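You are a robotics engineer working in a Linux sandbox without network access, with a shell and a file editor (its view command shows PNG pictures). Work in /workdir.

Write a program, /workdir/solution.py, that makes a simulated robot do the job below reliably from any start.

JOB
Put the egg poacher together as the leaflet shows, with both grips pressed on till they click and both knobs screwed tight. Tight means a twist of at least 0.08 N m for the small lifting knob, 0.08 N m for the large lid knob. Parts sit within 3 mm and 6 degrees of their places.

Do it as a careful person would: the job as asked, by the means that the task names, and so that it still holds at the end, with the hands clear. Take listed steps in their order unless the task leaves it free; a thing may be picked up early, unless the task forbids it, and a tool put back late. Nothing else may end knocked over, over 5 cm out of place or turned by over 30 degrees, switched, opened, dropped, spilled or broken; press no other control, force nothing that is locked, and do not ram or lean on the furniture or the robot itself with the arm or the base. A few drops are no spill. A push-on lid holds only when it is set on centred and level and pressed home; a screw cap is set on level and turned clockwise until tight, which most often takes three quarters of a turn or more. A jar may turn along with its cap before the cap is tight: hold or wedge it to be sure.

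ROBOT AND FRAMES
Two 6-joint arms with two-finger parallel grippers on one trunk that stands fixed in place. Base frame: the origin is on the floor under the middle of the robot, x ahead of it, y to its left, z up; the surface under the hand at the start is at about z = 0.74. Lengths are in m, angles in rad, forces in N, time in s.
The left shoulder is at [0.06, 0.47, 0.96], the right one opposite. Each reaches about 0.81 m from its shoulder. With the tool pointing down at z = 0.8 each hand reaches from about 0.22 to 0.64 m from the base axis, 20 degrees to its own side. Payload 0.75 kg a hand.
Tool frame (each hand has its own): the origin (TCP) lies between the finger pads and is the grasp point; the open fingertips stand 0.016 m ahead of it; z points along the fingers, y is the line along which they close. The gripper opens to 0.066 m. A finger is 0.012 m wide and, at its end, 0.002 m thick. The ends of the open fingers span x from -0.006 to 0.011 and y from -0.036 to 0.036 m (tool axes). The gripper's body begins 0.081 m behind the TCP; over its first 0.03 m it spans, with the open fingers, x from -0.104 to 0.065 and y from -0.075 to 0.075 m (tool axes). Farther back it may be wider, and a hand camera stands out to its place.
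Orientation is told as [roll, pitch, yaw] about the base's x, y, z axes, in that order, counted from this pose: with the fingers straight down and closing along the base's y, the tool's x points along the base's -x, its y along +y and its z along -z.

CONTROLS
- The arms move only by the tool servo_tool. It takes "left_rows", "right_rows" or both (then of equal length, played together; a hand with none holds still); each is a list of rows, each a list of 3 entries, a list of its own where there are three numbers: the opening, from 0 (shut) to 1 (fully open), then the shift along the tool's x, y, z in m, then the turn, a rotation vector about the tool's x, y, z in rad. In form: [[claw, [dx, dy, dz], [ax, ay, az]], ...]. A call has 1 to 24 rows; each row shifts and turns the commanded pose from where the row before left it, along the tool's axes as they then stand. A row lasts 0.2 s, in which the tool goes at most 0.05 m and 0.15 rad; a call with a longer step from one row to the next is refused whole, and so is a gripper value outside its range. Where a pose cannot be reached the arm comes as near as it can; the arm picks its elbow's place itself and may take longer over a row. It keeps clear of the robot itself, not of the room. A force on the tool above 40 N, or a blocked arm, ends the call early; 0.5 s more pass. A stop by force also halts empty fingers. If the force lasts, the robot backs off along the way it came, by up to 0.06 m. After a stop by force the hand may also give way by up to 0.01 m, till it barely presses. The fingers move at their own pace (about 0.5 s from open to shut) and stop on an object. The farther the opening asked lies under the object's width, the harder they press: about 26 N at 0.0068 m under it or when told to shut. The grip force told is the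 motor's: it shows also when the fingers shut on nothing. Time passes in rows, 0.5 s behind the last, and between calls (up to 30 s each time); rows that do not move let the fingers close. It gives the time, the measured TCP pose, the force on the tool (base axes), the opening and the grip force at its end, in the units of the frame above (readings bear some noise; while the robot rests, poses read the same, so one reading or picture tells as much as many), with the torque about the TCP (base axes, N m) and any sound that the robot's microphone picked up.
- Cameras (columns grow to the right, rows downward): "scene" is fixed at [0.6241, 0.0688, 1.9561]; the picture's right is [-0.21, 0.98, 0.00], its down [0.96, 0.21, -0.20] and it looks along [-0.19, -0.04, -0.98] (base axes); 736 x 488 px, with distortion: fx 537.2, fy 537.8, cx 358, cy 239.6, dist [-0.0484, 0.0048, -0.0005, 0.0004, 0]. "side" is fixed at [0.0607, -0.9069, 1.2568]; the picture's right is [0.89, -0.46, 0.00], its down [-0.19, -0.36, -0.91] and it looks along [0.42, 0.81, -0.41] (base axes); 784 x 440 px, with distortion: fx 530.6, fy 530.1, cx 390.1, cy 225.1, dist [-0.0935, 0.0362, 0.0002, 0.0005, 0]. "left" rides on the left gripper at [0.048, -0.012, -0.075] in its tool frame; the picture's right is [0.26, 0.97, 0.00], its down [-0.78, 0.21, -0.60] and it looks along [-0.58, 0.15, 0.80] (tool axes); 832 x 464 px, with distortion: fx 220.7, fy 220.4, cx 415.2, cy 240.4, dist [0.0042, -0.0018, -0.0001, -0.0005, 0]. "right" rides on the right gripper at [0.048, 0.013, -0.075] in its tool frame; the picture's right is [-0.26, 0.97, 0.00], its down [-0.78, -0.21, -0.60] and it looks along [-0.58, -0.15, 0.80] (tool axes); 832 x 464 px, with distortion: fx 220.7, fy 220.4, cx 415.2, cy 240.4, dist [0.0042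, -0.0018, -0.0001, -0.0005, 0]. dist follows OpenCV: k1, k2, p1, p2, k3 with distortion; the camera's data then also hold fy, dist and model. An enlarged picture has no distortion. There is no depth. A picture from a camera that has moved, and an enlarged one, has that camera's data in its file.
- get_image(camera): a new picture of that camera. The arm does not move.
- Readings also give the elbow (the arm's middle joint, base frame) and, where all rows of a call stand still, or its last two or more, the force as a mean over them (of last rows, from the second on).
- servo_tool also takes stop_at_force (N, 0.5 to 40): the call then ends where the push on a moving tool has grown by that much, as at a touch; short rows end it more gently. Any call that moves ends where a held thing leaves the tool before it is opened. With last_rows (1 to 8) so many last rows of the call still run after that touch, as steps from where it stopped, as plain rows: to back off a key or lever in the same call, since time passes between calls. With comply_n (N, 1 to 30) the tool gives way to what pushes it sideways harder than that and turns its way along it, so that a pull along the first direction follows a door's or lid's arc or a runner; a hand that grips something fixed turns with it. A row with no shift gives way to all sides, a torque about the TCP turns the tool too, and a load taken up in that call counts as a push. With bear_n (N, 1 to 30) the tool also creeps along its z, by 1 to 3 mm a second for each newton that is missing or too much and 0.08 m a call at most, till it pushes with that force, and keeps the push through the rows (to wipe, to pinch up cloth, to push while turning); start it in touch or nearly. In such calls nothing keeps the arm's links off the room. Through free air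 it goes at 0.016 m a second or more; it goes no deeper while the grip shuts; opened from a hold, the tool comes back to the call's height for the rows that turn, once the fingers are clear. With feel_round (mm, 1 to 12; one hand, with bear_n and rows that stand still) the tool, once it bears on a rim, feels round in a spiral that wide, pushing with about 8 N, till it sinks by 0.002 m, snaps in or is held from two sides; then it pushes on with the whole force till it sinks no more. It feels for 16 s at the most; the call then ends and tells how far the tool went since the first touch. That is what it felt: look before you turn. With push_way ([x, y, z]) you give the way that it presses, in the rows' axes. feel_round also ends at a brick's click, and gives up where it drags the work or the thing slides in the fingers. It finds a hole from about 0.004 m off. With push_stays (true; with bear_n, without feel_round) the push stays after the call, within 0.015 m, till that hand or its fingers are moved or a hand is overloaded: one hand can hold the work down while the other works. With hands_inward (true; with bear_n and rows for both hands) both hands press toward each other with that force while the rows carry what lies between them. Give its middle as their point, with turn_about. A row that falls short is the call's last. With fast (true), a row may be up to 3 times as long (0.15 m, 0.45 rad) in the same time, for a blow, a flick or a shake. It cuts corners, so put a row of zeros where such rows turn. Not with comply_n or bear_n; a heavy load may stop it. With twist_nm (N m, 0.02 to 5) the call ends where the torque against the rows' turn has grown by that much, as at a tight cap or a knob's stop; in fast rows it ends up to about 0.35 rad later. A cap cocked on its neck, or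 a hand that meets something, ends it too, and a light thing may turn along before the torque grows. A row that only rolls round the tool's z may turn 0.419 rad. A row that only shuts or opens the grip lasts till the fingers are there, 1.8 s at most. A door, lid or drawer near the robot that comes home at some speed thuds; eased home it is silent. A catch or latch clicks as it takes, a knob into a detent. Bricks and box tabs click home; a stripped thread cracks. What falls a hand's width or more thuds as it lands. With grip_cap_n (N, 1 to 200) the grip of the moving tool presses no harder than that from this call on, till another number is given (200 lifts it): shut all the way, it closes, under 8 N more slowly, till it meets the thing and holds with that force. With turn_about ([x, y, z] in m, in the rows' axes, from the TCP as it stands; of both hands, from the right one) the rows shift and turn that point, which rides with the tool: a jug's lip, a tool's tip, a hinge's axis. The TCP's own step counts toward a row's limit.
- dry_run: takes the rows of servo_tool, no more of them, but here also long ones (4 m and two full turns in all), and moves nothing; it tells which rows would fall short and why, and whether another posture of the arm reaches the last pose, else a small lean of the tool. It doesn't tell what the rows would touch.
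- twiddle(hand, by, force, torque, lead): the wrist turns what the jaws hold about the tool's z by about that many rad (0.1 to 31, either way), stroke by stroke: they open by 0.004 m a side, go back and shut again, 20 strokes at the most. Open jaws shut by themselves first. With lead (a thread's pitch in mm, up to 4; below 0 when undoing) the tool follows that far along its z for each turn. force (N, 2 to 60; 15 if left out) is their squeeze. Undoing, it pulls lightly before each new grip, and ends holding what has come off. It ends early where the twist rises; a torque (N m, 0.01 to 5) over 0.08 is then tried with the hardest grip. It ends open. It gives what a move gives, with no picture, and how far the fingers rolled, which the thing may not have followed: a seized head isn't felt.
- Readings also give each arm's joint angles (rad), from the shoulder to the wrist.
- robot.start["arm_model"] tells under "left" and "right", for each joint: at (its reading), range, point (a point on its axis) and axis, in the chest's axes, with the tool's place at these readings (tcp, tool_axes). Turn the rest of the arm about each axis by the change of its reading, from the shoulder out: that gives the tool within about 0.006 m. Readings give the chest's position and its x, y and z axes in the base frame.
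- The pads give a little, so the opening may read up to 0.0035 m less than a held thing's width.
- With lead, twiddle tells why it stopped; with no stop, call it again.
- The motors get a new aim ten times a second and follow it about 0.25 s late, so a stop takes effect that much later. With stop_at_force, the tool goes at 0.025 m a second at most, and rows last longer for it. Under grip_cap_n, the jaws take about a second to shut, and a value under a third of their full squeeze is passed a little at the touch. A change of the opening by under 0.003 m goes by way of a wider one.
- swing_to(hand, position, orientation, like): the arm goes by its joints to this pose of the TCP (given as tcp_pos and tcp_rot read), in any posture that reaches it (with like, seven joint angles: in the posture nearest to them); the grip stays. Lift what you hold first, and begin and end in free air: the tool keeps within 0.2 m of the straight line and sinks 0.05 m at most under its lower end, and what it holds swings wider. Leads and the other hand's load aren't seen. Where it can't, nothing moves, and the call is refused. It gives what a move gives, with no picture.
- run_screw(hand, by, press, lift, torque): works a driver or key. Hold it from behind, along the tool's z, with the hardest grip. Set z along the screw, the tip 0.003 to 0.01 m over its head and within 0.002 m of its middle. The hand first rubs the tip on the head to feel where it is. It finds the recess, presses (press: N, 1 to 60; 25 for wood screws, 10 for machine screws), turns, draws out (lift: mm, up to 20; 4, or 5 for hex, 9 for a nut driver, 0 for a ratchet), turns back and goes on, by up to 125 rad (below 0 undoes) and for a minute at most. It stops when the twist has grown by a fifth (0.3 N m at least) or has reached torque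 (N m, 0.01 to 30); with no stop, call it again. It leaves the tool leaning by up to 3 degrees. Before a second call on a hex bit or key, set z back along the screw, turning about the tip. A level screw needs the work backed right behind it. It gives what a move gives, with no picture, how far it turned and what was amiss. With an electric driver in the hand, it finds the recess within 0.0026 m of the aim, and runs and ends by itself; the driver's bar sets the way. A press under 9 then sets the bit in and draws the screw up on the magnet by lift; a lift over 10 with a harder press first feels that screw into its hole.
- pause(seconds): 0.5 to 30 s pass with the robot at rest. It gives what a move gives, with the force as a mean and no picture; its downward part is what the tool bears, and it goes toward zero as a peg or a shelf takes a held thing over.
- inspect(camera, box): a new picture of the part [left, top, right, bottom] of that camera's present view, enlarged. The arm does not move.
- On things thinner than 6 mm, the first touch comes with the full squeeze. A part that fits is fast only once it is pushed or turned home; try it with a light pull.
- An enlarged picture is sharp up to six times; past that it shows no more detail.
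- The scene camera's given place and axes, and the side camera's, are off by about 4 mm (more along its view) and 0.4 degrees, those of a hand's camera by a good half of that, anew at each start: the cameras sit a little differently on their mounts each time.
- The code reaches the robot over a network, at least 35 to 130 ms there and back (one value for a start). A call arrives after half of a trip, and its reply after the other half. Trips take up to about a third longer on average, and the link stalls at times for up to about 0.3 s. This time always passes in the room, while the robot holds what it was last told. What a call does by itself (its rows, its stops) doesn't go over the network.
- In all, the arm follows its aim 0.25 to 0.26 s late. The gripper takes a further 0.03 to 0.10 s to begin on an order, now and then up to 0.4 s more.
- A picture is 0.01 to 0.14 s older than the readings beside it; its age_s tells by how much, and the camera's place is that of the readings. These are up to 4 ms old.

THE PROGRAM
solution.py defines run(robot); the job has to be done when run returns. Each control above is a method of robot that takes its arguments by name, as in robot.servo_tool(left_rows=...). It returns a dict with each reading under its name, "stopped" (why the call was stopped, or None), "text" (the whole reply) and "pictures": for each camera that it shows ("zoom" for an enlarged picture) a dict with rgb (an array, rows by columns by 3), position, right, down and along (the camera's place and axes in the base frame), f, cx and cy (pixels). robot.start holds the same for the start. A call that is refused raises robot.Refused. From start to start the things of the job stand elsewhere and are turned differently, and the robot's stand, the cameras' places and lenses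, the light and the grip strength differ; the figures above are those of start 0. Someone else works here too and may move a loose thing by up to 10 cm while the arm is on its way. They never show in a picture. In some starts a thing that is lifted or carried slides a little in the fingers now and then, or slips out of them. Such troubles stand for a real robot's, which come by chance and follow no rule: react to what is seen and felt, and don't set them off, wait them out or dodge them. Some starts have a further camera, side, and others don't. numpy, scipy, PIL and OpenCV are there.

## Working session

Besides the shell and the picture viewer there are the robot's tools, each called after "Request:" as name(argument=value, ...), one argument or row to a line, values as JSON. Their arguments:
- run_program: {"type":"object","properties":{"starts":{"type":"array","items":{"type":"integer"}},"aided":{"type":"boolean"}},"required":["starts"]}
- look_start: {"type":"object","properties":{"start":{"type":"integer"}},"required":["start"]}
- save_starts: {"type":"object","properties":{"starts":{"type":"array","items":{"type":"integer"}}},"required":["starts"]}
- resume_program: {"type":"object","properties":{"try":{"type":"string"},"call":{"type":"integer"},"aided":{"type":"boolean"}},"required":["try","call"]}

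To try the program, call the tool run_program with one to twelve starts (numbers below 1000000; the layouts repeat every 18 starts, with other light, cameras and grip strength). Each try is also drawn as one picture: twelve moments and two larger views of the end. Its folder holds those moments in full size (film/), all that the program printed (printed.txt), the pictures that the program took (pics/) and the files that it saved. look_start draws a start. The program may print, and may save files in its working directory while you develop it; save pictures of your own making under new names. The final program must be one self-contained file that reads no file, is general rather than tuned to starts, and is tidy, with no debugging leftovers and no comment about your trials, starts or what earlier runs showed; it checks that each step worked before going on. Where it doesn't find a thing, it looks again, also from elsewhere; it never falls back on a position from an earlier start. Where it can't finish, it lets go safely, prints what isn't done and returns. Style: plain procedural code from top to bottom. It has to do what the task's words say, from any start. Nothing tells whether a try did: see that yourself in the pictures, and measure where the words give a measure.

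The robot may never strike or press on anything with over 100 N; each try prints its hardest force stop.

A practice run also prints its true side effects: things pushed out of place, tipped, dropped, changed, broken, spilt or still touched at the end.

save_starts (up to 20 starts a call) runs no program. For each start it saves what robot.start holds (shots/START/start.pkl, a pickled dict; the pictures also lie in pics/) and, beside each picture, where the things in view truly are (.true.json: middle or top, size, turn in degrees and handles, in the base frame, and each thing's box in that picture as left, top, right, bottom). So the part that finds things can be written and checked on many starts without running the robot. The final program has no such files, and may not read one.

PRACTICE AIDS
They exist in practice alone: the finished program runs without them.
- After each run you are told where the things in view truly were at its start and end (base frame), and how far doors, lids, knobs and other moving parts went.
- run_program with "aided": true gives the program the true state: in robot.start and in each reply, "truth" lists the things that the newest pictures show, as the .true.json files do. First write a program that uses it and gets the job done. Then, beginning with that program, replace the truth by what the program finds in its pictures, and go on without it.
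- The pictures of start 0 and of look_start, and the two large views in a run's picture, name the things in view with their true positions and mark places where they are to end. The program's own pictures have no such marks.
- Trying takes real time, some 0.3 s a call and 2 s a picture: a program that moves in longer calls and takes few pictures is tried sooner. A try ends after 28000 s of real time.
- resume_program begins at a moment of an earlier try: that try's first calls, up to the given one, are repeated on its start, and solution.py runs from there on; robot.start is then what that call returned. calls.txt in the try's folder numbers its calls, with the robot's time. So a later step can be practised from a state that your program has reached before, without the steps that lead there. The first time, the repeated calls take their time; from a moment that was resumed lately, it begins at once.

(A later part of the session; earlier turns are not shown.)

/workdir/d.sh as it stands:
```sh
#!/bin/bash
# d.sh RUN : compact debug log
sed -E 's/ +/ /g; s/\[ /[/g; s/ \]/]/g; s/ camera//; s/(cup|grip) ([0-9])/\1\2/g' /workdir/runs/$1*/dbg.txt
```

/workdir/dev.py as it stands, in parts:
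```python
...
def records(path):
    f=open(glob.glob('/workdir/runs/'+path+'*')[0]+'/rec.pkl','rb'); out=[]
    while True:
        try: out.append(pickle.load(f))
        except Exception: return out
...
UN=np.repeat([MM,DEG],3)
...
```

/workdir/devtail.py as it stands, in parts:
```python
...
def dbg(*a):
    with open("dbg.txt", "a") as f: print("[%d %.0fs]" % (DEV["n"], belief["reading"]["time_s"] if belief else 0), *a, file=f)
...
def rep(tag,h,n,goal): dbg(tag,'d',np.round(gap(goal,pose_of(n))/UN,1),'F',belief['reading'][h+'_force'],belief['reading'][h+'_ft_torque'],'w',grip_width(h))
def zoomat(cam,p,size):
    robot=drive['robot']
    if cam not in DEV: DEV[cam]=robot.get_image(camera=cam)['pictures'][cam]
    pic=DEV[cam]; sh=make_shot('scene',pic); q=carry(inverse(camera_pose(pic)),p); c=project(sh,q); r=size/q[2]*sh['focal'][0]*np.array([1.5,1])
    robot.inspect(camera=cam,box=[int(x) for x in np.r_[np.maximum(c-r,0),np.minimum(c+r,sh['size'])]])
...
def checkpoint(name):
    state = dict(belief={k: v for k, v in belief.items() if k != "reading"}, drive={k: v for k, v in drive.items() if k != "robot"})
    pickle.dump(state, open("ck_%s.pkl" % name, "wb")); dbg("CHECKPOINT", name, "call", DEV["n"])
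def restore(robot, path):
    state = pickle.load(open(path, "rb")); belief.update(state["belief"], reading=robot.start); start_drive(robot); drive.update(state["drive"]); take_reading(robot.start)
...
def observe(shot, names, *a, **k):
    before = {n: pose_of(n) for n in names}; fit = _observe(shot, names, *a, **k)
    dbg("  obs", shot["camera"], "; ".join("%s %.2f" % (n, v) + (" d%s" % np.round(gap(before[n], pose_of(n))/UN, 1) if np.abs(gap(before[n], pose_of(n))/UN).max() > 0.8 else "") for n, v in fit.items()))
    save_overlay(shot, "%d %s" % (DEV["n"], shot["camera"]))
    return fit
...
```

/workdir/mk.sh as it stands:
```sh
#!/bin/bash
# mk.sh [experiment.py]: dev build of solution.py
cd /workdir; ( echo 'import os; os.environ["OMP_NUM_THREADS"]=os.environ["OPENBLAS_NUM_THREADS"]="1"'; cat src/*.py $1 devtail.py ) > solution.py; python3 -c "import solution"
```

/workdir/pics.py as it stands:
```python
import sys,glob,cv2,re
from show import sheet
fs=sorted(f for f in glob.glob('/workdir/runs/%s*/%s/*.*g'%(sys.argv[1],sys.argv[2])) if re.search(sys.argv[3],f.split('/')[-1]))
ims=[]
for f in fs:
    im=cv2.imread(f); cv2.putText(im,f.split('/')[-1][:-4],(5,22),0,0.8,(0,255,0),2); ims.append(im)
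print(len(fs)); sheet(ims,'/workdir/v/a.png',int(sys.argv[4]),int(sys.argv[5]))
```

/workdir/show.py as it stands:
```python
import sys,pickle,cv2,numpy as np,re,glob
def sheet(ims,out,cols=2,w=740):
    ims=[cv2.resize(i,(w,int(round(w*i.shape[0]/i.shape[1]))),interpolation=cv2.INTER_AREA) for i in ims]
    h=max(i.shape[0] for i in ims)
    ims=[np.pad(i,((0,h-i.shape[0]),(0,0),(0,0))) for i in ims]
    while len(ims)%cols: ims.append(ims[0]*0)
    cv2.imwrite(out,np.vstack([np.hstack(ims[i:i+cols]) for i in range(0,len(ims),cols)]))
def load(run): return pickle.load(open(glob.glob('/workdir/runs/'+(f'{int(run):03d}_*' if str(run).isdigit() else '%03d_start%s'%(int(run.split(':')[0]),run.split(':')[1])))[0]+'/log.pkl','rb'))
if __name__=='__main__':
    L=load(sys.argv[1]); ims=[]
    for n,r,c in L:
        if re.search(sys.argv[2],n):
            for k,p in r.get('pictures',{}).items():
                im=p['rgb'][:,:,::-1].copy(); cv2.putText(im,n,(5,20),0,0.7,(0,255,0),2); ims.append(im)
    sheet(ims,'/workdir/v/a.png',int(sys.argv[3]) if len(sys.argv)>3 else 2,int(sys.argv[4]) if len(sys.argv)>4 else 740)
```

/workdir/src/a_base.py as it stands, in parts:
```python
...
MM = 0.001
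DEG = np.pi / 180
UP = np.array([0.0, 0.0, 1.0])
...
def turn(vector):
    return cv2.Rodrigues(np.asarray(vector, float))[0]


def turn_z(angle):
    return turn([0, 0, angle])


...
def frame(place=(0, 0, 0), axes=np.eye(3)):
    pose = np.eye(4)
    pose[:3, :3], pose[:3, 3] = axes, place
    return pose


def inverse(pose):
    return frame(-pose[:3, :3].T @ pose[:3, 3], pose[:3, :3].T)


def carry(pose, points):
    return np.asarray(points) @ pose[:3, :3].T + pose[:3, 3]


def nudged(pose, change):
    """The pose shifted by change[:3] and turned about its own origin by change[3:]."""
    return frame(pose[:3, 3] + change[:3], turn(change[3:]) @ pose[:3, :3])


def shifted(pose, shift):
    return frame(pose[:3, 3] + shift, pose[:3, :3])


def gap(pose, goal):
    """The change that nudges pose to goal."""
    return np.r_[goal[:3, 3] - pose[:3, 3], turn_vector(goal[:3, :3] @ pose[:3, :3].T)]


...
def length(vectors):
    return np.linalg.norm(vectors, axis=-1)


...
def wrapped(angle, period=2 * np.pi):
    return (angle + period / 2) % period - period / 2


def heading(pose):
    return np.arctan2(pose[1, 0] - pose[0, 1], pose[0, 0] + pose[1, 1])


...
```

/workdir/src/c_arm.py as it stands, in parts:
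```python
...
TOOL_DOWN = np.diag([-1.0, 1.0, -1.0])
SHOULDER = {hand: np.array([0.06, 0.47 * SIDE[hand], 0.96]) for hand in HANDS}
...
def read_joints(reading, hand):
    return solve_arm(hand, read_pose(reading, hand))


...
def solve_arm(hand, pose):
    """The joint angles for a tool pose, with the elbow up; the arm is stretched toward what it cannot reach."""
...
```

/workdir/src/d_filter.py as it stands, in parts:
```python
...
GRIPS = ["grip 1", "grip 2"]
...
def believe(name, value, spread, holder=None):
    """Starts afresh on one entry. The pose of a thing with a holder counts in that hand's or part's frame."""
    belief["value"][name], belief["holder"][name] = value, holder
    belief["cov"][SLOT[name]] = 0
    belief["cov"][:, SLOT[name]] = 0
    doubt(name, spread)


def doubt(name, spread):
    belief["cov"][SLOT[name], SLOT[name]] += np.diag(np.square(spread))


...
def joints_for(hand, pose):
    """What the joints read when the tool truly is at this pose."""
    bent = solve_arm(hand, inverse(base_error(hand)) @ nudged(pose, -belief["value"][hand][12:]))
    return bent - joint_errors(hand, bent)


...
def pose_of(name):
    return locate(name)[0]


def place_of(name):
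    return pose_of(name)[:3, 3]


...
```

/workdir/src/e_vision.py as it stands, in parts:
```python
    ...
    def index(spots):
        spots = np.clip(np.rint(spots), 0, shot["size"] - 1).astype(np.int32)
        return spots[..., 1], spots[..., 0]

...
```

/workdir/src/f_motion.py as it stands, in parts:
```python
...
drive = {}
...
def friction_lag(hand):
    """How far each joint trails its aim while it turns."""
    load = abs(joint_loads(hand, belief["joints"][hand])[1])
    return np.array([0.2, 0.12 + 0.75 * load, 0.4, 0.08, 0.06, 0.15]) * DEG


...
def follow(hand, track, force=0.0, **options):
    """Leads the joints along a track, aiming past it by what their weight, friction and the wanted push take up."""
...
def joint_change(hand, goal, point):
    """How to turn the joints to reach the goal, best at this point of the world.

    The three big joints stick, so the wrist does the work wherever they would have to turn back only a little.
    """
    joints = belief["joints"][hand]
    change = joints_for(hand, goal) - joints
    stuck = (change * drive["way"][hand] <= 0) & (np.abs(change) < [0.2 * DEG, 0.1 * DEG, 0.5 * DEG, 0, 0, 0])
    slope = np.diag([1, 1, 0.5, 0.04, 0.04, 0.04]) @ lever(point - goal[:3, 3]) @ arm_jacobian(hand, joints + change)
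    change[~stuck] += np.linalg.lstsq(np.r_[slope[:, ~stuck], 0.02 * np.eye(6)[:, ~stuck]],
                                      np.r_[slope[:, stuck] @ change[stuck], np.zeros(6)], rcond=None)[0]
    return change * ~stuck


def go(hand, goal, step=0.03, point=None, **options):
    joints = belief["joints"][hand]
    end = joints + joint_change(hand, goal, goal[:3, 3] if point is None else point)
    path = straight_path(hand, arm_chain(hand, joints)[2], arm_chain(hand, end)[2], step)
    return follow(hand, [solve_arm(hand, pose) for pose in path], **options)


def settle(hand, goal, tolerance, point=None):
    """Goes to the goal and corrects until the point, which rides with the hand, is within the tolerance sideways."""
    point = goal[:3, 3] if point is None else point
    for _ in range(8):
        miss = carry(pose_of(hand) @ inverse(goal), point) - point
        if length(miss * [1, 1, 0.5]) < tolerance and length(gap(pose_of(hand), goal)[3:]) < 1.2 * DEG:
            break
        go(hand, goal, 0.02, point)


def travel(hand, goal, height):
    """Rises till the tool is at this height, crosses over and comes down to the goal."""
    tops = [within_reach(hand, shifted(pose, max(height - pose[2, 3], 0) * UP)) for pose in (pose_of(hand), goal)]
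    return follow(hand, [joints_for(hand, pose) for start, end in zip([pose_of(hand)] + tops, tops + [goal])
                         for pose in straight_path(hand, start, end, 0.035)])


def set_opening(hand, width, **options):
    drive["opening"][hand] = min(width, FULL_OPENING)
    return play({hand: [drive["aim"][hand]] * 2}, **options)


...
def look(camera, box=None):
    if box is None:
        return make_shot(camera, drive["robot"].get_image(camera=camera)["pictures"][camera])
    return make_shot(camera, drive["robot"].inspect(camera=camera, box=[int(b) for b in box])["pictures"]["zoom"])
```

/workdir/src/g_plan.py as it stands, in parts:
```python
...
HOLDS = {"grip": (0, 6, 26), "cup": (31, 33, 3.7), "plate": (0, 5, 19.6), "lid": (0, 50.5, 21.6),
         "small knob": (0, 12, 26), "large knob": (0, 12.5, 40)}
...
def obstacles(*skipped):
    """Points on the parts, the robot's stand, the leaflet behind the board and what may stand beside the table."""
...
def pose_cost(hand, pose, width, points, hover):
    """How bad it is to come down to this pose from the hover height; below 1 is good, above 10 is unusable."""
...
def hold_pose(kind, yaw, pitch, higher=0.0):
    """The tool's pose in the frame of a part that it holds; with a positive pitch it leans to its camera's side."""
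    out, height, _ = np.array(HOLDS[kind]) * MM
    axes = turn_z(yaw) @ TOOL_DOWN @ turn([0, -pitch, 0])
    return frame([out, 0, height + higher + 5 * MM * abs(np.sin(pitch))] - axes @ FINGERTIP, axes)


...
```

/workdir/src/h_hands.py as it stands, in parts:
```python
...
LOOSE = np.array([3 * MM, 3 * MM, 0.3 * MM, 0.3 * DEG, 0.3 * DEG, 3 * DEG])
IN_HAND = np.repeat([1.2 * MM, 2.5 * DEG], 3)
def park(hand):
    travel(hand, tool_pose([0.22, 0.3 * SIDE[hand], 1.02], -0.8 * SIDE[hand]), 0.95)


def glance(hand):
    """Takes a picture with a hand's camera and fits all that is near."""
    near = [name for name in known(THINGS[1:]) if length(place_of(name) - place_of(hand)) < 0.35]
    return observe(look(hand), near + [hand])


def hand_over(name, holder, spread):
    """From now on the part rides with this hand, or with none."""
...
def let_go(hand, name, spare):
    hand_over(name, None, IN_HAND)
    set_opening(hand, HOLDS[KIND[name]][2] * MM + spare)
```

View /workdir/v/a.png

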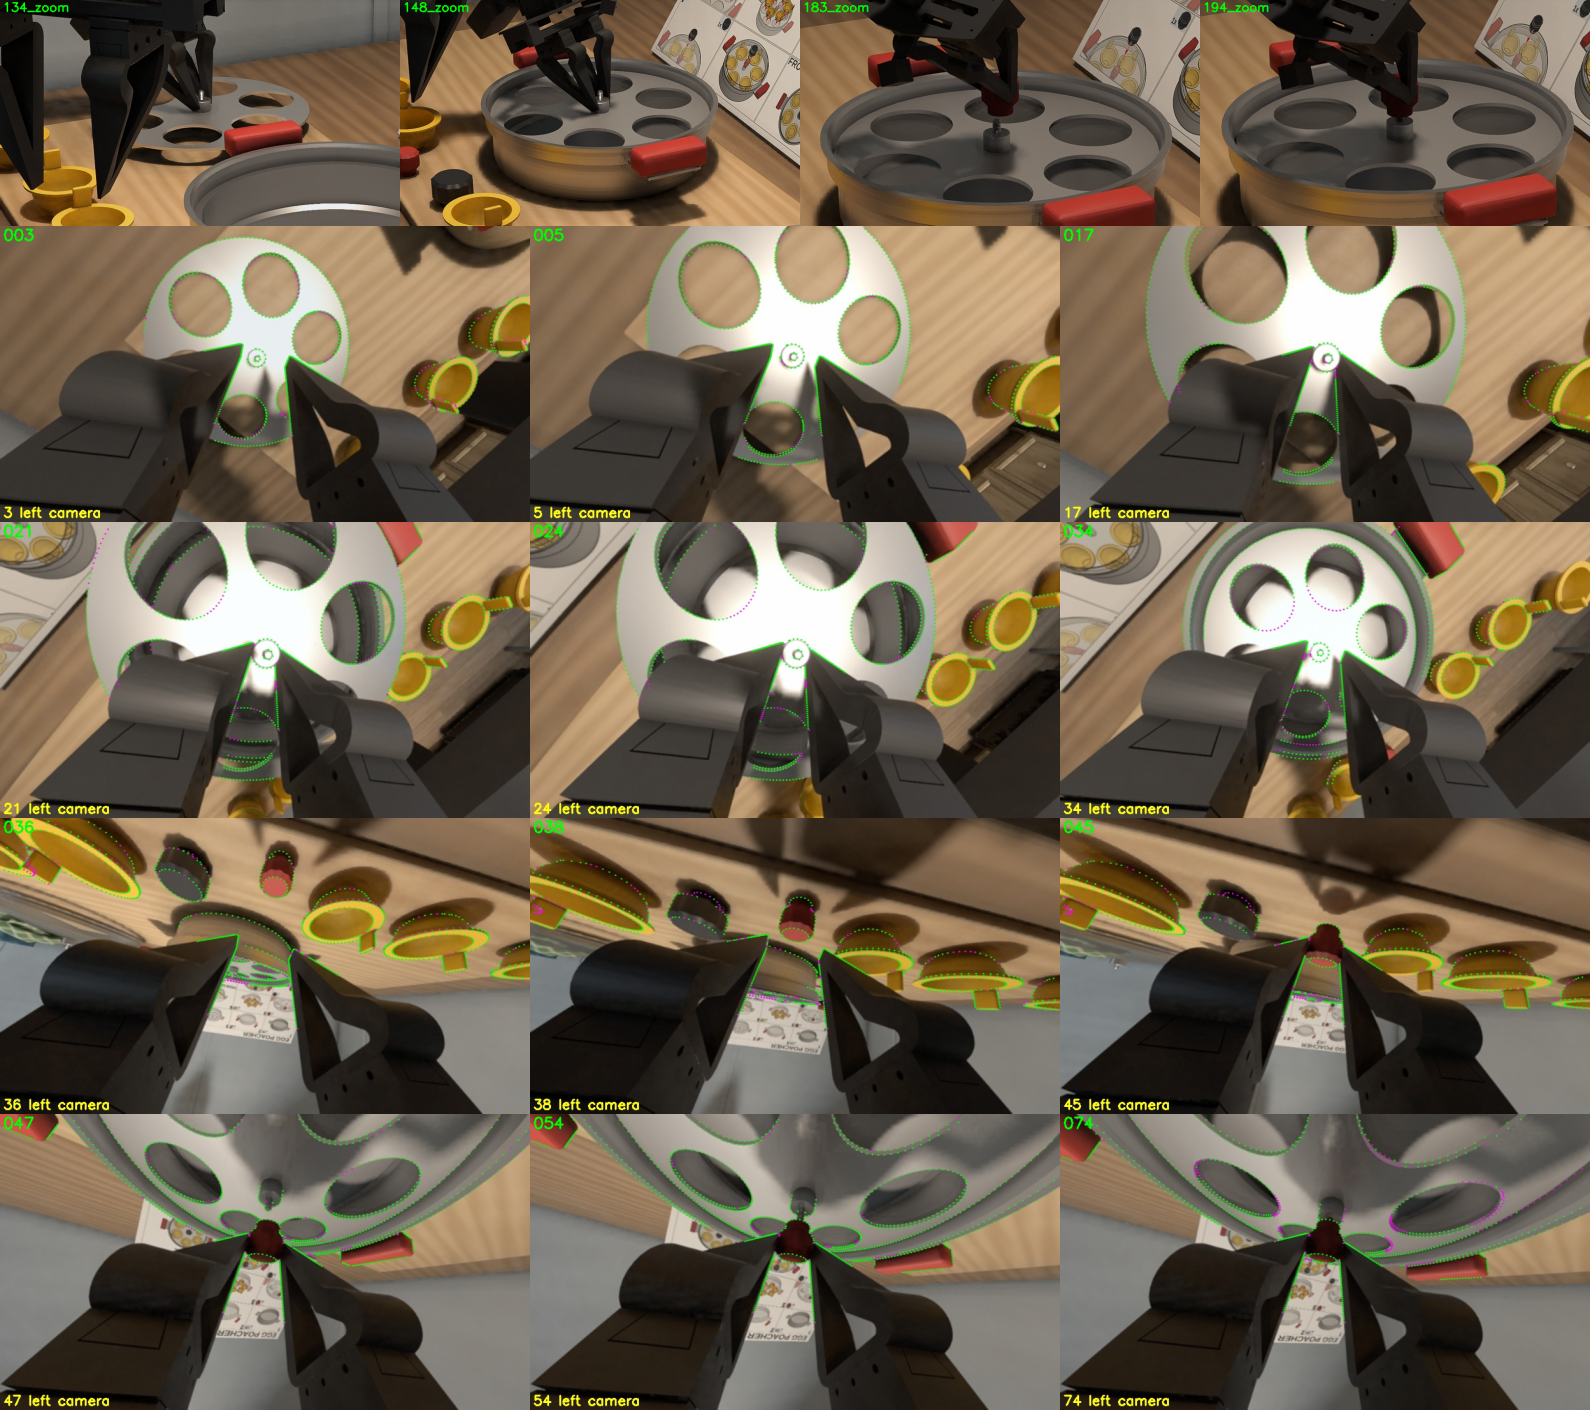

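```bash
cd /workdir && python3 - <<'E'
from dev import *
R=records('008_start0')
aim=pickle.load(open('runs/007_start0/ck_grips.pkl','rb'))['drive']['aim']['left']; prev=None
for i,(n,kw,r) in enumerate(R):
    if 'left_rows' not in kw: continue
    for row in kw.get('left_rows',[]): aim=aim@frame(row[1],turn(row[2]))
    q=read_joints(r,'left'); a=solve_arm('left',aim)
    if 3<i<15 or 46<i<66: print(i,'da',(a-prev[1])/DEG,'dq',(q-prev[0])/DEG, 'lag',(a-q)[:3]/DEG)
    prev=q,a
E
cat > e5.py <<'E'
def around(centre,a): return frame(centre,turn_z(a))@frame(-centre)
def run(robot):
    restore(robot,'/workdir/runs/008_start0/ck_touch.pkl'); h='left'; n='small knob'
    drive['sag'][h]=pickle.load(open('/workdir/runs/008_start0/ck_knob.pkl','rb'))['drive']['sag'][h]
    goal=lambda: pose_of('plate')@frame([0,0,0.0152])
    for k in range(6):
        drive['touching'][h]=True
        c=place_of(n); T=pose_of(h); y0=heading(pose_of('plate')); T0=T
        for part in range(3):
            follow(h,[joints_for(h,around(c,-(part*6+j+1)*5*DEG)@T) for j in range(6)],3.0); rep('turn',h,n,goal())
        let_go(h,n,10*MM); drive['touching'][h]=True
        follow(h,[joints_for(h,shifted(around(c,-j*6*DEG)@T,2*MM*UP)) for j in range(15,-1,-1)]); drive['touching'][h]=False
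        doubt('plate',LOOSE*[0.5,0.5,1,1,1,5]); doubt('pan',LOOSE/2); glance(h); rep('seen',h,n,goal()); dbg('plate turned',wrapped(heading(pose_of('plate'))-y0)/DEG)
        zoomat('side',place_of(n),0.08); checkpoint('s%d'%k)
        G=frame(place_of(n))@hold_pose(n,heading(T0@frame(axes=turn([0,40*DEG,0])@TOOL_DOWN)),40*DEG)
        go(h,G); dbg('regrasp',gap(G,pose_of(h))/UN); hand_over(n,h,IN_HAND); set_opening(h,0)
    let_go(h,n,10*MM); park(h)
E
./mk.sh e5.py
```

```text
4 da [ 0.25  3.69  1.78 -2.41 -5.55  4.43] dq [-0.    3.47  2.02 -2.47 -5.84  4.34] lag [ 0.37 -0.15  0.18]
6 da [ 0.1   2.34  0.   -1.73 -1.82  2.32] dq [-0.03  2.33  0.05 -1.8  -1.87  2.34] lag [ 0.51 -0.14  0.13]
7 da [ 0.12  0.38  0.   -0.28 -0.35  0.38] dq [ 0.07  0.52 -0.05 -0.19  0.01  0.29] lag [ 0.57 -0.29  0.18]
8 da [ 0.13 -0.    0.   -0.41 -0.27  0.39] dq [ 0.06  0.05  0.01 -0.05 -0.05  0.07] lag [ 0.64 -0.33  0.17]
9 da [ 0.1   0.   -0.   -0.53 -0.25  0.47] dq [ 0.25  0.04 -0.06 -0.73 -0.27  0.89] lag [ 0.5  -0.37  0.23]
10 da [-0.64 -1.55  0.    0.94  0.22 -1.23] dq [-0.03 -0.17 -0.04  1.29  0.02 -1.22] lag [-0.11 -1.75  0.26]
11 da [-0.21  0.   -0.   -0.62  0.13  0.55] dq [-0.26 -0.27  0.2  -1.02 -0.32  0.33] lag [-0.05 -1.47  0.06]
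12 da [ 0.    1.54  0.    0.62  0.1  -0.11] dq [-0.01  0.35  0.04  0.16  0.43  0.48] lag [-0.04 -0.28  0.02]
13 da [ 0.    0.    0.    0.04 -0.66 -0.49] dq [-0.02 -0.   -0.01  0.16 -0.86 -0.25] lag [-0.02 -0.28  0.03]
14 da [-0.    0.   -0.   -0.13  0.42 -0.1 ] dq [-0.   -0.02  0.02 -0.18  0.1  -0.01] lag [-0.02 -0.26  0.01]
48 da [ 0.11  0.84  1.16  1.57 -2.4  -1.62] dq [ 0.    0.97  0.39  1.67 -2.45 -1.2 ] lag [ 0.15 -0.54  1.46]
49 da [ 0.1  -1.86  0.81 -0.28  0.05 -0.45] dq [-0.01 -0.64  1.88 -0.12 -0.53 -0.93] lag [ 0.26 -1.75  0.39]
50 da [ 0.11  2.19 -1.84  0.05  0.62  0.76] dq [ 0.04  0.62 -1.78 -0.27  0.96  0.68] lag [ 0.32 -0.18  0.33]
51 da [ 0.07 -1.85  1.56  0.42 -0.57 -0.54] dq [ 0.01 -0.43  1.52  0.47 -0.8  -0.2 ] lag [ 0.38 -1.6   0.37]
52 da [ 0.05  1.98 -1.54 -0.32  0.46 -0.05] dq [ 0.05  0.38 -1.02  0.03  0.35 -0.22] lag [ 0.38  0.   -0.15]
53 da [-0.    0.03  0.   -0.27  0.21  0.57] dq [ 0.05  0.09 -0.21 -0.59  0.23  0.28] lag [ 0.32 -0.05  0.06]
55 da [-0.    0.01  1.48  0.52 -0.74 -0.55] dq [ 0.01  0.16  0.65  0.54 -0.48 -0.16] lag [ 0.31 -0.2   0.89]
56 da [ 0.   -1.88  0.05 -0.36 -0.17 -0.1 ] dq [ 0.04 -0.09  0.19 -0.42  0.25  0.02] lag [ 0.28 -1.99  0.74]
57 da [-0.   -0.17 -0.    0.3  -0.56 -0.1 ] dq [-0.05 -0.02 -0.29  0.03 -0.42 -0.18] lag [ 0.32 -2.14  1.04]
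58 da [ 0.   -0.06  0.18  0.23 -0.01  0.1 ] dq [ 0.05 -0.22  0.13  0.5  -0.22  0.01] lag [ 0.27 -1.98  1.08]
59 da [-0.    1.82  0.09 -0.59  0.25  0.31] dq [ 0.03  0.11  0.33 -0.5   0.01  0.3 ] lag [ 0.24 -0.27  0.84]
60 da [-0.   -1.84  0.    0.16 -0.21 -0.55] dq [-0.03  0.08 -0.12  0.06  0.1  -0.25] lag [ 0.27 -2.2   0.96]
61 da [-0.   -0.14  0.    0.1  -0.07 -0.01] dq [ 0.   -0.23  0.3   0.02 -0.05 -0.04] lag [ 0.26 -2.11  0.66]
62 da [ 0.   -0.05 -0.    0.11 -0.26 -0.08] dq [ 0.02 -0.12 -0.5   0.18 -0.56 -0.15] lag [ 0.24 -2.04  1.17]
64 da [-0.    2.08  0.24 -0.34  0.51  0.3 ] dq [ 0.03  0.32  0.13 -0.34  0.54  0.04] lag [ 0.22 -0.28  1.28]
65 da [ 0.    0.11  0.19  0.27 -0.4  -0.14] dq [ 0.01 -0.01  0.37 -0.03 -0.31 -0.05] lag [ 0.21 -0.16  1.1 ]
```

Request:
resume_program(
  try="008_start0",
  call=166,
  aided=true,
)

```text
start 0: the program ran to its end; ended at 308 s after 57 calls; force stops 0; side effects: none; picture: runs/009_start0/film.png
truly, at the start (base frame, m): poaching pan middle [0.523, 0.033, 0.784], turned -91.0 degrees; cup plate middle [0.55, 0.397, 0.764], turned 91.0 degrees; poaching cup middle [0.343, 0.387, 0.776], turned 170.0 degrees; poaching cup middle [0.353, 0.25, 0.776], turned 89.0 degrees; poaching cup middle [0.351, 0.15, 0.776], turned 89.0 degrees; poaching cup middle [0.348, -0.08, 0.776], turned -91.0 degrees; poaching cup middle [0.347, -0.18, 0.776], turned -91.0 degrees; poaching cup middle [0.309, -0.289, 0.776], turned 94.0 degrees; poacher lid middle [0.576, -0.344, 0.786], turned -1.0 degrees; pan grip middle [0.324, 0.476, 0.763], turned -113.0 degrees; pan grip middle [0.317, -0.375, 0.763], turned -78.0 degrees; small lifting knob middle [0.326, 0.08, 0.765], turned 55.0 degrees; large lid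 knob middle [0.347, -0.001, 0.766], turned -91.0 degrees; long beech board middle [0.478, 0.033, 0.746], turned -91.0 degrees
truly, at the end (base frame, m): poaching pan middle [0.519, 0.036, 0.784], turned -91.0 degrees; cup plate middle [0.517, 0.036, 0.811], turned 89.0 degrees; poaching cup middle [0.343, 0.387, 0.776], turned 170.0 degrees; poaching cup middle [0.352, 0.25, 0.776], turned 89.0 degrees; poaching cup middle [0.351, 0.15, 0.776], turned 89.0 degrees; poaching cup middle [0.348, -0.08, 0.776], turned -91.0 degrees; poaching cup middle [0.347, -0.18, 0.776], turned -91.0 degrees; poaching cup middle [0.308, -0.289, 0.776], turned 94.0 degrees; poacher lid middle [0.576, -0.344, 0.786], turned -1.0 degrees; pan grip middle [0.521, 0.186, 0.814], turned 88.0 degrees; pan grip middle [0.516, -0.114, 0.814], turned 88.0 degrees; small lifting knob middle [0.517, 0.036, 0.832], turned -113.0 degrees; large lid knob middle [0.347, -0.001, 0.766], turned -91.0 degrees
```

```bash
cd /workdir && ./d.sh 009 | cut -c1-250; python3 pics.py 009 pics zoom 3 500
```

```text
[1 220s] turn d [0.4 -1.1 6. -0.3 -0.4 -45.] F [3.0, -5.3, -0.6] [0.29, 0.01, 0.08] w 0.0246
[2 222s] turn d [-1.3 0.2 6.1 -0.1 0.2 -75.1] F [3.0, -3.8, -1.3] [0.13, -0.15, 0.05] w 0.0245
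[3 224s] turn d [-1. -1.2 5.9 -0. 0. -104.9] F [-5.8, 3.6, 2.7] [0.06, -0.11, 0.06] w 0.0246
[6 229s] obs left pan 0.83; plate 0.93 d[0.3 -0.7 -0.1 0. 0.1 -1.]; small knob 0.91 d[1. 0.3 -0.3 -0.4 0.3 0.]; grip1 1.00; grip2 1.00; left 0.98
[6 229s] seen d [-0.4 -0.2 5.8 -0.6 -0.1 -103.9] F [-4.4, 6.7, 0.5] [0.05, -0.02, -0.08] w 0.0366
[6 229s] plate turned -1.009663007730533
[8 229s] CHECKPOINT s0 call 8
[9 231s] regrasp [0.64 -0.28 0.95 -0.11 -0.14 0.36]
[11 234s] turn d [-3. 0.9 5.6 -1.1 0.5 -133.5] F [4.7, -5.6, -0.2] [0.21, -0.09, 0.05] w 0.0244
[12 236s] turn d [-3.1 1.2 5.9 -0.9 1.4 -163.6] F [6.3, -5.5, -1.1] [0.18, -0.14, 0.03] w 0.0245
[13 238s] turn d [-2.4 0.7 5.7 0.9 -1.3 166.1] F [-5.1, 3.5, 3.9] [0.06, -0.43, 0.08] w 0.0243
[16 244s] obs left pan 0.83; plate 0.92 d[-2.6 -0.4 0.1 0. 0. 0.1]; small knob 0.91 d[-0.3 -1.3 -0.3 -1.2 0.1 0.2]; grip1 1.00; grip2 1.00; left 0.98
[16 244s] seen d [-0.1 -0.1 5.4 0.9 0.4 166.2] F [-5.4, 7.2, 0.5] [-0.03, 0.08, -0.08] w 0.0362
[16 244s] plate turned 0.0785977166124745
[17 244s] CHECKPOINT s1 call 17
[18 245s] regrasp [-0.23 0.28 -0.43 0.35 -0.02 0.25]
[20 248s] turn d [-0.8 0.8 5.6 0.9 0.1 136.1] F [7.0, -7.0, -0.1] [-0.01, -0.04, 0.11] w 0.0243
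[21 250s] turn d [-1.7 2. 5.5 0.9 -0.5 106.] F [6.9, -7.0, 0.3] [0.18, -0.08, 0.04] w 0.0243
[22 252s] turn d [-2. 1.8 5.2 1.3 -0.5 75.6] F [-4.6, 4.6, 3.8] [-0.11, -0.28, 0.04] w 0.0243
[25 258s] obs left pan 0.81 d[-1.4 1. 0. -0. -0. 0.2]; plate 0.93 d[-1.5 1.3 0. -0. -0. 0.2]; small knob 0.93; grip1 1.00 d[-2.1 1.1 -0.1 -0. -0. 0.2]; grip2 1.00 d[-0.8 1. 0.1 -0. -0. 0.2]; left 0.98
[25 258s] seen d [-0.3 -0.1 5.5 0.2 -0.6 75.5] F [-3.7, 7.2, 1.2] [-0.02, 0.0, -0.07] w 0.036
[25 258s] plate turned 0.2033963470477823
[26 258s] CHECKPOINT s2 call 26
[27 259s] regrasp [-0.87 0.19 -1.59 0.14 0.16 0.35]
[29 262s] turn d [-1.1 0.8 5.4 0.1 -0.4 45.3] F [5.4, -6.0, 0.0] [0.05, -0.17, 0.08] w 0.0243
[30 264s] turn d [-1.5 1.5 5.3 0.1 -0.5 15.3] F [6.6, -5.7, 0.3] [0.27, -0.2, 0.02] w 0.0243
[31 267s] turn d [-1.7 0.8 5.1 0.1 -0.2 -14.7] F [-4.0, 2.2, 4.4] [0.11, -0.31, 0.13] w 0.0243
[34 272s] obs left pan 0.84 d[-1. 0.4 -0. 0.1 -0. 0.2]; plate 0.95 d[-0.9 0.1 -0. 0. -0. 0.]; small knob 0.91 d[0.4 -0.9 0. 0.1 -0.1 0.]; grip1 1.00 d[-1.6 0.2 0.4 0.2 -0. 0.2]; grip2 1.00; left 0.97
[34 272s] seen d [-0.4 -0.2 5.2 0.1 -0.3 -14.7] F [-4.6, 7.9, 0.7] [0.03, -0.06, -0.09] w 0.0361
[34 272s] plate turned 0.004492564482403366
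[35 272s] CHECKPOINT s3 call 35
[36 273s] regrasp [-0.5 0.94 -0.95 -0.05 0.2 0.]
[38 277s] turn d [-2.7 1.6 5.4 -0.1 -0.4 -44.5] F [7.1, -6.7, -0.7] [0.17, -0.07, 0.05] w 0.0244
[39 279s] turn d [-3.2 2.3 5.3 -0.2 -0.3 -74.8] F [6.0, -5.3, 0.4] [0.25, -0.33, 0.06] w 0.0244
[40 281s] turn d [-3.1 1.6 5.1 -0.3 0.4 -104.3] F [-4.7, 4.0, 4.6] [-0.02, -0.32, 0.07] w 0.0244
[43 286s] obs left pan 0.82 d[-2.1 1.3 -0. 0. 0. -0.1]; plate 0.95 d[-1.8 1. -0. -0. 0. -0.]; small knob 0.94 d[1. -0.8 -0.1 -0. -1. -0.]; grip1 1.00 d[-1.8 1.3 0.1 0. 0. -0.1]; grip2 1.00 d[-2.3 1.3 -0.1 0. 0. -0.1]; left 0.98
[43 286s] seen d [-0.4 -0.2 5. 0.5 -0.4 -104.3] F [-3.9, 6.9, 1.6] [0.03, -0.03, -0.09] w 0.0365
[43 286s] plate turned -0.01935909279210629
[44 286s] CHECKPOINT s4 call 44
[45 287s] regrasp [-0.03 0.69 -0.35 -0.33 -0.11 0.29]
[47 290s] turn d [-1.5 0.9 4.7 0.2 -0.3 -133.9] F [5.2, -6.5, 0.3] [0.14, -0.21, 0.07] w 0.0244
[48 292s] turn d [-1.5 1.3 5. 0.7 -0.4 -164.] F [6.4, -4.7, 1.2] [0.2, -0.08, 0.04] w 0.0244
[49 294s] turn d [-2. 1.2 4.8 -0. 0.4 165.7] F [-4.9, 3.3, 4.9] [0.11, -0.34, 0.04] w 0.0244
[52 300s] obs left pan 0.81; plate 0.94 d[-1.3 1. -0. 0. -0. -0.2]; small knob 0.93; grip1 1.00; grip2 1.00 d[-1.2 0.6 0.1 -0.1 -0. -0.2]; left 0.97
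[52 300s] seen d [-0.3 -0.2 4.7 0.1 0.4 165.6] F [-4.8, 7.4, 0.4] [0.01, -0.06, -0.07] w 0.0363
[52 300s] plate turned -0.19010487521851574
[53 300s] CHECKPOINT s5 call 53
[54 301s] regrasp [-0.15 0.93 -1.36 0.1 0.16 0.35]
[57 308s] END real 206 cpu 3
6
```

View /workdir/v/a.png

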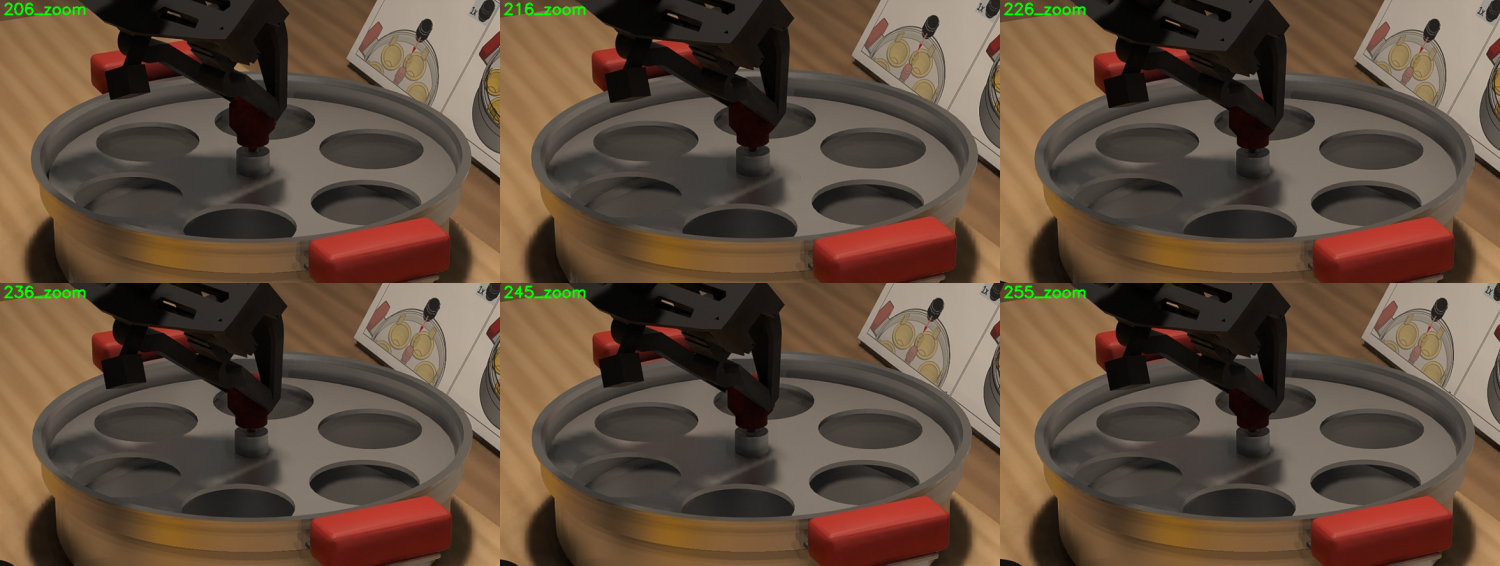

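```bash
cd /workdir
python3 - <<'E'
s=open('src/f_motion.py').read()
s=s.replace("[0.2, 0.12 + 0.75 * load, 0.4, 0.08, 0.06, 0.15]","[0.2, 0.1 + 0.72 * load, 0.28, 0.06, 0.04, 0.1]")
s=s.replace("[0.2 * DEG, 0.1 * DEG, 0.5 * DEG, 0, 0, 0]","[0.2 * DEG, 0.12 * DEG, 0.8 * DEG, 0, 0, 0]")
a=s.index('def settle'); b=s.index('def travel')
s=s[:a]+'''def settle(hand, goal, tolerance, point=None):
    """Goes to the goal and corrects until the point, which rides with the hand, is within the tolerance sideways."""
    point = goal[:3, 3] if point is None else point
    for _ in range(6):
        miss, change = carry(pose_of(hand) @ inverse(goal), point) - point, gap(pose_of(hand), goal)
        if length(miss * [1, 1, 0.7]) < tolerance and length(change[3:]) < 1.5 * DEG:
            break
        go(hand, goal if length(miss) > 4 * MM else nudged(pose_of(hand), 0.7 * change), 0.02, point)


'''+s[b:]
open('src/f_motion.py','w').write(s)
E
cat > e6.py <<'E'
def turning_range(hand,name,pitch):
    points=obstacles(name); width=HOLDS[name][2]*MM+12*MM
    toward=SHOULDER[hand]-place_of(name); middle=np.arctan2(-toward[1],-toward[0])
    def free(yaw): return pose_cost(hand,frame(place_of(name))@hold_pose(name,yaw,pitch),width,points,0)<1.1
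    return [middle+sign*5*DEG*sum(1 for _ in itertools.takewhile(free,middle+sign*np.arange(5,75,5)*DEG)) for sign in(1,-1)]
def run(robot):
    restore(robot,'/workdir/runs/009_start0/ck_s5.pkl'); h='left'; n='small knob'
    goal=lambda: pose_of('plate')@frame([0,0,0.0152])
    for p in(30,35,40,45,50): dbg(p,np.array(turning_range(h,n,p*DEG))/DEG)
    pitch=40*DEG; a,b=turning_range(h,n,pitch); anchor=place_of('pan')
    believe(n,frame([0,0,0.0152+0.0047]),[0.1*MM,0.1*MM,0.3*MM,0.1*DEG,0.1*DEG,0],'plate')
    def at(c,yaw): return frame(c)@hold_pose(n,yaw,pitch)
    go(h,at(place_of(n),a)); force=3; done=0
    for k in range(26):
        c=place_of(n); pull=np.clip((anchor-c)*[1,1,0],-2*MM,2*MM); y0=heading(pose_of('plate')); p0=heading(pose_of('pan'))
        settle(h,at(c,a),2*MM); set_opening(h,0); N=int((a-b)/0.125)+1
        r=follow(h,[joints_for(h,at(c+pull*t,a+(b-a)*t)) for t in np.linspace(0,1,N+1)[1:]],force,twist_nm=0.15*(1+done))
        dbg('end',gap(at(c,b),pose_of(h))/UN,r[h+'_force'],r[h+'_ft_torque'])
        drive['touching'][h]=True; set_opening(h,0.04)
        c2=carry(pose_of(h)@inverse(hold_pose(n,0,pitch)),[0,0,0]); c2[2]=c[2]; now=b+gap(at(c,b),pose_of(h))[5]
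        follow(h,[joints_for(h,at(c2,y)) for y in np.linspace(now,a,int(abs(a-now)/0.125)+2)[1:]]); drive['touching'][h]=False
        doubt('plate',LOOSE*[0.5,0.5,0.1,0.1,0.1,5]); doubt('pan',LOOSE*[.5,.5,0,0,0,1]); doubt(n,[0,0,0.3*MM,0,0,0])
        observe(look(h),['pan','plate',n,h]+GRIPS)
        dbg('K',k,'gap %.2f plate %.1f pan %.1f'%(gap(goal(),pose_of(n))[2]/MM,wrapped(heading(pose_of('plate'))-y0)/DEG,wrapped(heading(pose_of('pan'))-p0)/DEG),(place_of('pan')-anchor)/MM,'force',force)
        checkpoint('s%d'%k)
        if gap(goal(),pose_of(n))[2]<1*MM:
            if r['stopped']: done+=1
            elif abs(wrapped(heading(pose_of('plate'))-y0))>5*DEG: force+=4
        if done>3 or force>16: break
    zoomat('side',place_of(n),0.06); park(h)
E
./mk.sh e6.py; grep -n . runs/009_start0/calls.txt | tail -6
```

```text
218:218 299.9 s get_image
219:219 300.3 s inspect
220:220 301.3 s servo_tool
221:221 302.6 s servo_tool
222:222 303.8 s servo_tool
223:223 307.8 s servo_tool
```

Request:
resume_program(
  try="009_start0",
  call=219,
  aided=true,
)

```text
start 0: the program ran to its end; ended at 743 s after 172 calls; force stops 0; side effects: none; picture: runs/010_start0/film.png
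truly, at the start (base frame, m): poaching pan middle [0.523, 0.033, 0.784], turned -91.0 degrees; cup plate middle [0.55, 0.397, 0.764], turned 91.0 degrees; poaching cup middle [0.343, 0.387, 0.776], turned 170.0 degrees; poaching cup middle [0.353, 0.25, 0.776], turned 89.0 degrees; poaching cup middle [0.351, 0.15, 0.776], turned 89.0 degrees; poaching cup middle [0.348, -0.08, 0.776], turned -91.0 degrees; poaching cup middle [0.347, -0.18, 0.776], turned -91.0 degrees; poaching cup middle [0.309, -0.289, 0.776], turned 94.0 degrees; poacher lid middle [0.576, -0.344, 0.786], turned -1.0 degrees; pan grip middle [0.324, 0.476, 0.763], turned -113.0 degrees; pan grip middle [0.317, -0.375, 0.763], turned -78.0 degrees; small lifting knob middle [0.326, 0.08, 0.765], turned 55.0 degrees; large lid knob middle [0.347, -0.001, 0.766], turned -91.0 degrees; long beech board middle [0.478, 0.033, 0.746], turned -91.0 degrees
truly, at the end (base frame, m): poaching pan middle [0.512, 0.037, 0.784], turned -95.0 degrees; cup plate middle [0.513, 0.036, 0.811], turned 45.0 degrees; poaching cup middle [0.343, 0.387, 0.776], turned 170.0 degrees; poaching cup middle [0.353, 0.25, 0.776], turned 89.0 degrees; poaching cup middle [0.351, 0.15, 0.776], turned 89.0 degrees; poaching cup middle [0.348, -0.08, 0.776], turned -91.0 degrees; poaching cup middle [0.347, -0.18, 0.776], turned -91.0 degrees; poaching cup middle [0.308, -0.289, 0.776], turned 94.0 degrees; poacher lid middle [0.576, -0.344, 0.786], turned -1.0 degrees; pan grip middle [0.523, 0.186, 0.814], turned 84.0 degrees; pan grip middle [0.5, -0.113, 0.814], turned 84.0 degrees; small lifting knob middle [0.513, 0.036, 0.827], turned 26.0 degrees; large lid knob middle [0.347, -0.001, 0.766], turned -91.0 degrees
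```

```bash
cd /workdir && ./d.sh 010 | grep -v -E 'obs|CHECK' | cut -c1-250
```

```text
[0 300s] 30 [11.43 -98.57]
[0 300s] 35 [16.43 -103.57]
[0 300s] 40 [16.43 -103.57]
[0 300s] 45 [-43.57 -43.57]
[0 300s] 50 [-43.57 -43.57]
[4 311s] end [-1.33 0.33 0.38 0.74 0.38 0.36] [-8.9, 7.2, 6.4] [-0.12, -0.26, 0.01]
[8 320s] K 0 gap 4.19 plate 0.2 pan -0.0 [-3.39 2.32 -0.02] force 3
[12 333s] end [0.84 0.88 -0.46 0.65 0.33 -0.09] [-10.2, 7.9, 6.8] [-0.19, 0.01, 0.02]
[16 342s] K 1 gap 3.81 plate -1.0 pan 0.0 [-3.48 2.17 -0.02] force 3
[20 353s] end [-0.17 0.62 -1.08 0.7 0.16 0.4] [-9.1, 6.2, 5.9] [0.08, -0.08, 0.07]
[24 362s] K 2 gap 3.53 plate -0.7 pan -0.1 [-3.96 2.57 0.] force 3
[28 373s] end [0.05 -0.43 -0.25 0.59 0.35 -0.38] [-9.8, 7.5, 6.1] [-0.03, -0.23, 0.07]
[32 382s] K 3 gap 3.17 plate -0.3 pan 0.0 [-3.98 2.7 0.02] force 3
[36 394s] end [0.75 0.28 -0.01 0.44 0.33 0.66] [-8.5, 6.4, 7.5] [0.04, 0.02, 0.03]
[40 402s] K 4 gap 2.79 plate -0.6 pan -0.1 [-3.85 2.31 0.] force 3
[44 413s] end [-0.42 0.13 -1.11 0.85 0.44 0.26] [-9.6, 6.9, 4.6] [-0.19, -0.31, 0.08]
[48 422s] K 5 gap 2.47 plate -0.3 pan 0.1 [-4.71 3.01 0.01] force 3
[52 433s] end [-0.1 -0.75 -0.19 0.41 0.26 -0.18] [-6.3, 3.9, 6.4] [-0.09, -0.05, 0.04]
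[56 442s] K 6 gap 2.12 plate -0.2 pan 0.1 [-4.79 3.04 -0.] force 3
[60 453s] end [-0.06 -1.39 0.26 0.46 0.05 0.24] [-8.0, 5.0, 6.7] [0.02, -0.2, 0.06]
[64 462s] K 7 gap 1.87 plate 0.5 pan -0.1 [-4.69 2.86 -0.01] force 3
[68 474s] end [1.5 -0.11 -0.3 0.64 0.2 -0.4] [-9.4, 7.2, 6.4] [-0.19, -0.11, 0.1]
[72 483s] K 8 gap 1.45 plate -0.9 pan 0.1 [-4.01 1.95 -0.] force 3
[76 495s] end [0.31 -0.7 0.49 0.71 0.02 0.22] [-8.7, 6.0, 6.3] [-0.17, -0.09, 0.07]
[80 504s] K 9 gap 1.11 plate -0.2 pan -0.1 [-3.78 1.6 0.02] force 3
[84 516s] end [0.03 0.32 -0.57 0.41 -0.07 0.18] [-8.4, 5.3, 4.2] [0.07, -0.03, 0.1]
[88 526s] K 10 gap 0.79 plate -0.1 pan 0.1 [-3.77 1.68 0.01] force 3
[91 536s] end [0.55 0.96 -0.33 0.3 -0.02 -0.23] [-6.2, 3.3, 4.6] [0.11, -0.09, 0.09]
[95 546s] K 11 gap 0.39 plate -0.6 pan 0.0 [-3.54 1.27 -0.] force 3
[100 557s] end [0.17 -0.29 -0.63 0.3 0.11 -0.16] [-6.5, 4.5, 4.0] [-0.2, -0.27, 0.09]
[104 567s] K 12 gap 0.08 plate -0.3 pan -0.1 [-3.25 0.18 0.] force 3
[108 580s] end [1.51 2.08 -0.02 0.37 0.3 0.4] [-6.5, 3.2, 3.7] [-0.09, -0.04, 0.3]
[112 589s] K 13 gap -0.07 plate 1.0 pan -0.3 [-3.78 -0.2 0.] force 3
[115 592s] >> servo_tool stopped in row 6 (left hand): the torque grew by the amount asked; the commanded pose is now the measured one []
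[115 594s] end [-11.62 -5.44 0.38 0.28 0.37 105.24] [-2.3, 5.2, -1.6] [-0.04, -0.03, -0.15]
[118 596s] K 14 gap -0.13 plate -14.0 pan -0.1 [-4.04 -0.22 -0.] force 3
[123 613s] end [-0.08 0.47 -2.43 0.32 0.63 0.57] [-7.5, 5.6, 4.5] [0.07, -0.11, 0.34]
[127 622s] K 15 gap -0.19 plate 12.8 pan -1.2 [-5.76 2.16 -0.] force 3
[130 625s] >> servo_tool stopped in row 21 (left hand): the torque grew by the amount asked; the commanded pose is now the measured one []
[130 633s] end [-8.37 0.63 -1.49 0.36 0.42 46.43] [1.4, -1.2, 2.1] [0.06, 0.11, -0.11]
[133 637s] K 16 gap -0.45 plate 16.1 pan -0.2 [-6.01 1.97 -0.] force 7
[138 653s] end [-1.26 -1.6 -2.13 0.57 0.45 0.76] [-8.2, 4.5, 9.4] [0.05, 0.13, 0.38]
[142 662s] K 17 gap -0.13 plate -4.9 pan -0.8 [-7.41 2.66 -0.01] force 7
[146 676s] end [-1. -1.81 -2.82 0.78 0.56 1.12] [-8.8, 4.3, 8.3] [-0.1, 0.07, 0.54]
[150 685s] K 18 gap -0.12 plate -8.7 pan -0.5 [-8.36 3.29 -0.01] force 7
[152 687s] >> servo_tool stopped in row 22 (left hand): the torque grew by the amount asked; the commanded pose is now the measured one []
[152 695s] end [-7.27 1.52 -2.1 0.87 0.17 43.77] [0.0, 0.7, 2.6] [0.03, 0.06, -0.22]
[155 700s] K 19 gap -0.10 plate -15.0 pan -0.1 [-8.65 3.43 -0.01] force 11
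[159 714s] end [-0.81 -0.97 -5.12 0.99 0.51 0.6] [-6.6, 4.2, 12.0] [-0.1, 0.1, 0.24]
[163 724s] K 20 gap -0.03 plate -14.0 pan -0.5 [-9.37 3.99 -0.01] force 11
[166 726s] >> servo_tool stopped in row 21 (left hand): the held thing left the tool; the commanded pose is now the measured one []
[166 733s] end [-17.89 8.34 -23.56 4.07 0.96 49.97] [1.7, -0.9, 2.0] [0.06, 0.06, -0.05]
[169 738s] K 21 gap -0.08 plate -12.4 pan 0.2 [-7.43 1.34 -0.01] force 15
[172 743s] END real 724 cpu 9
```

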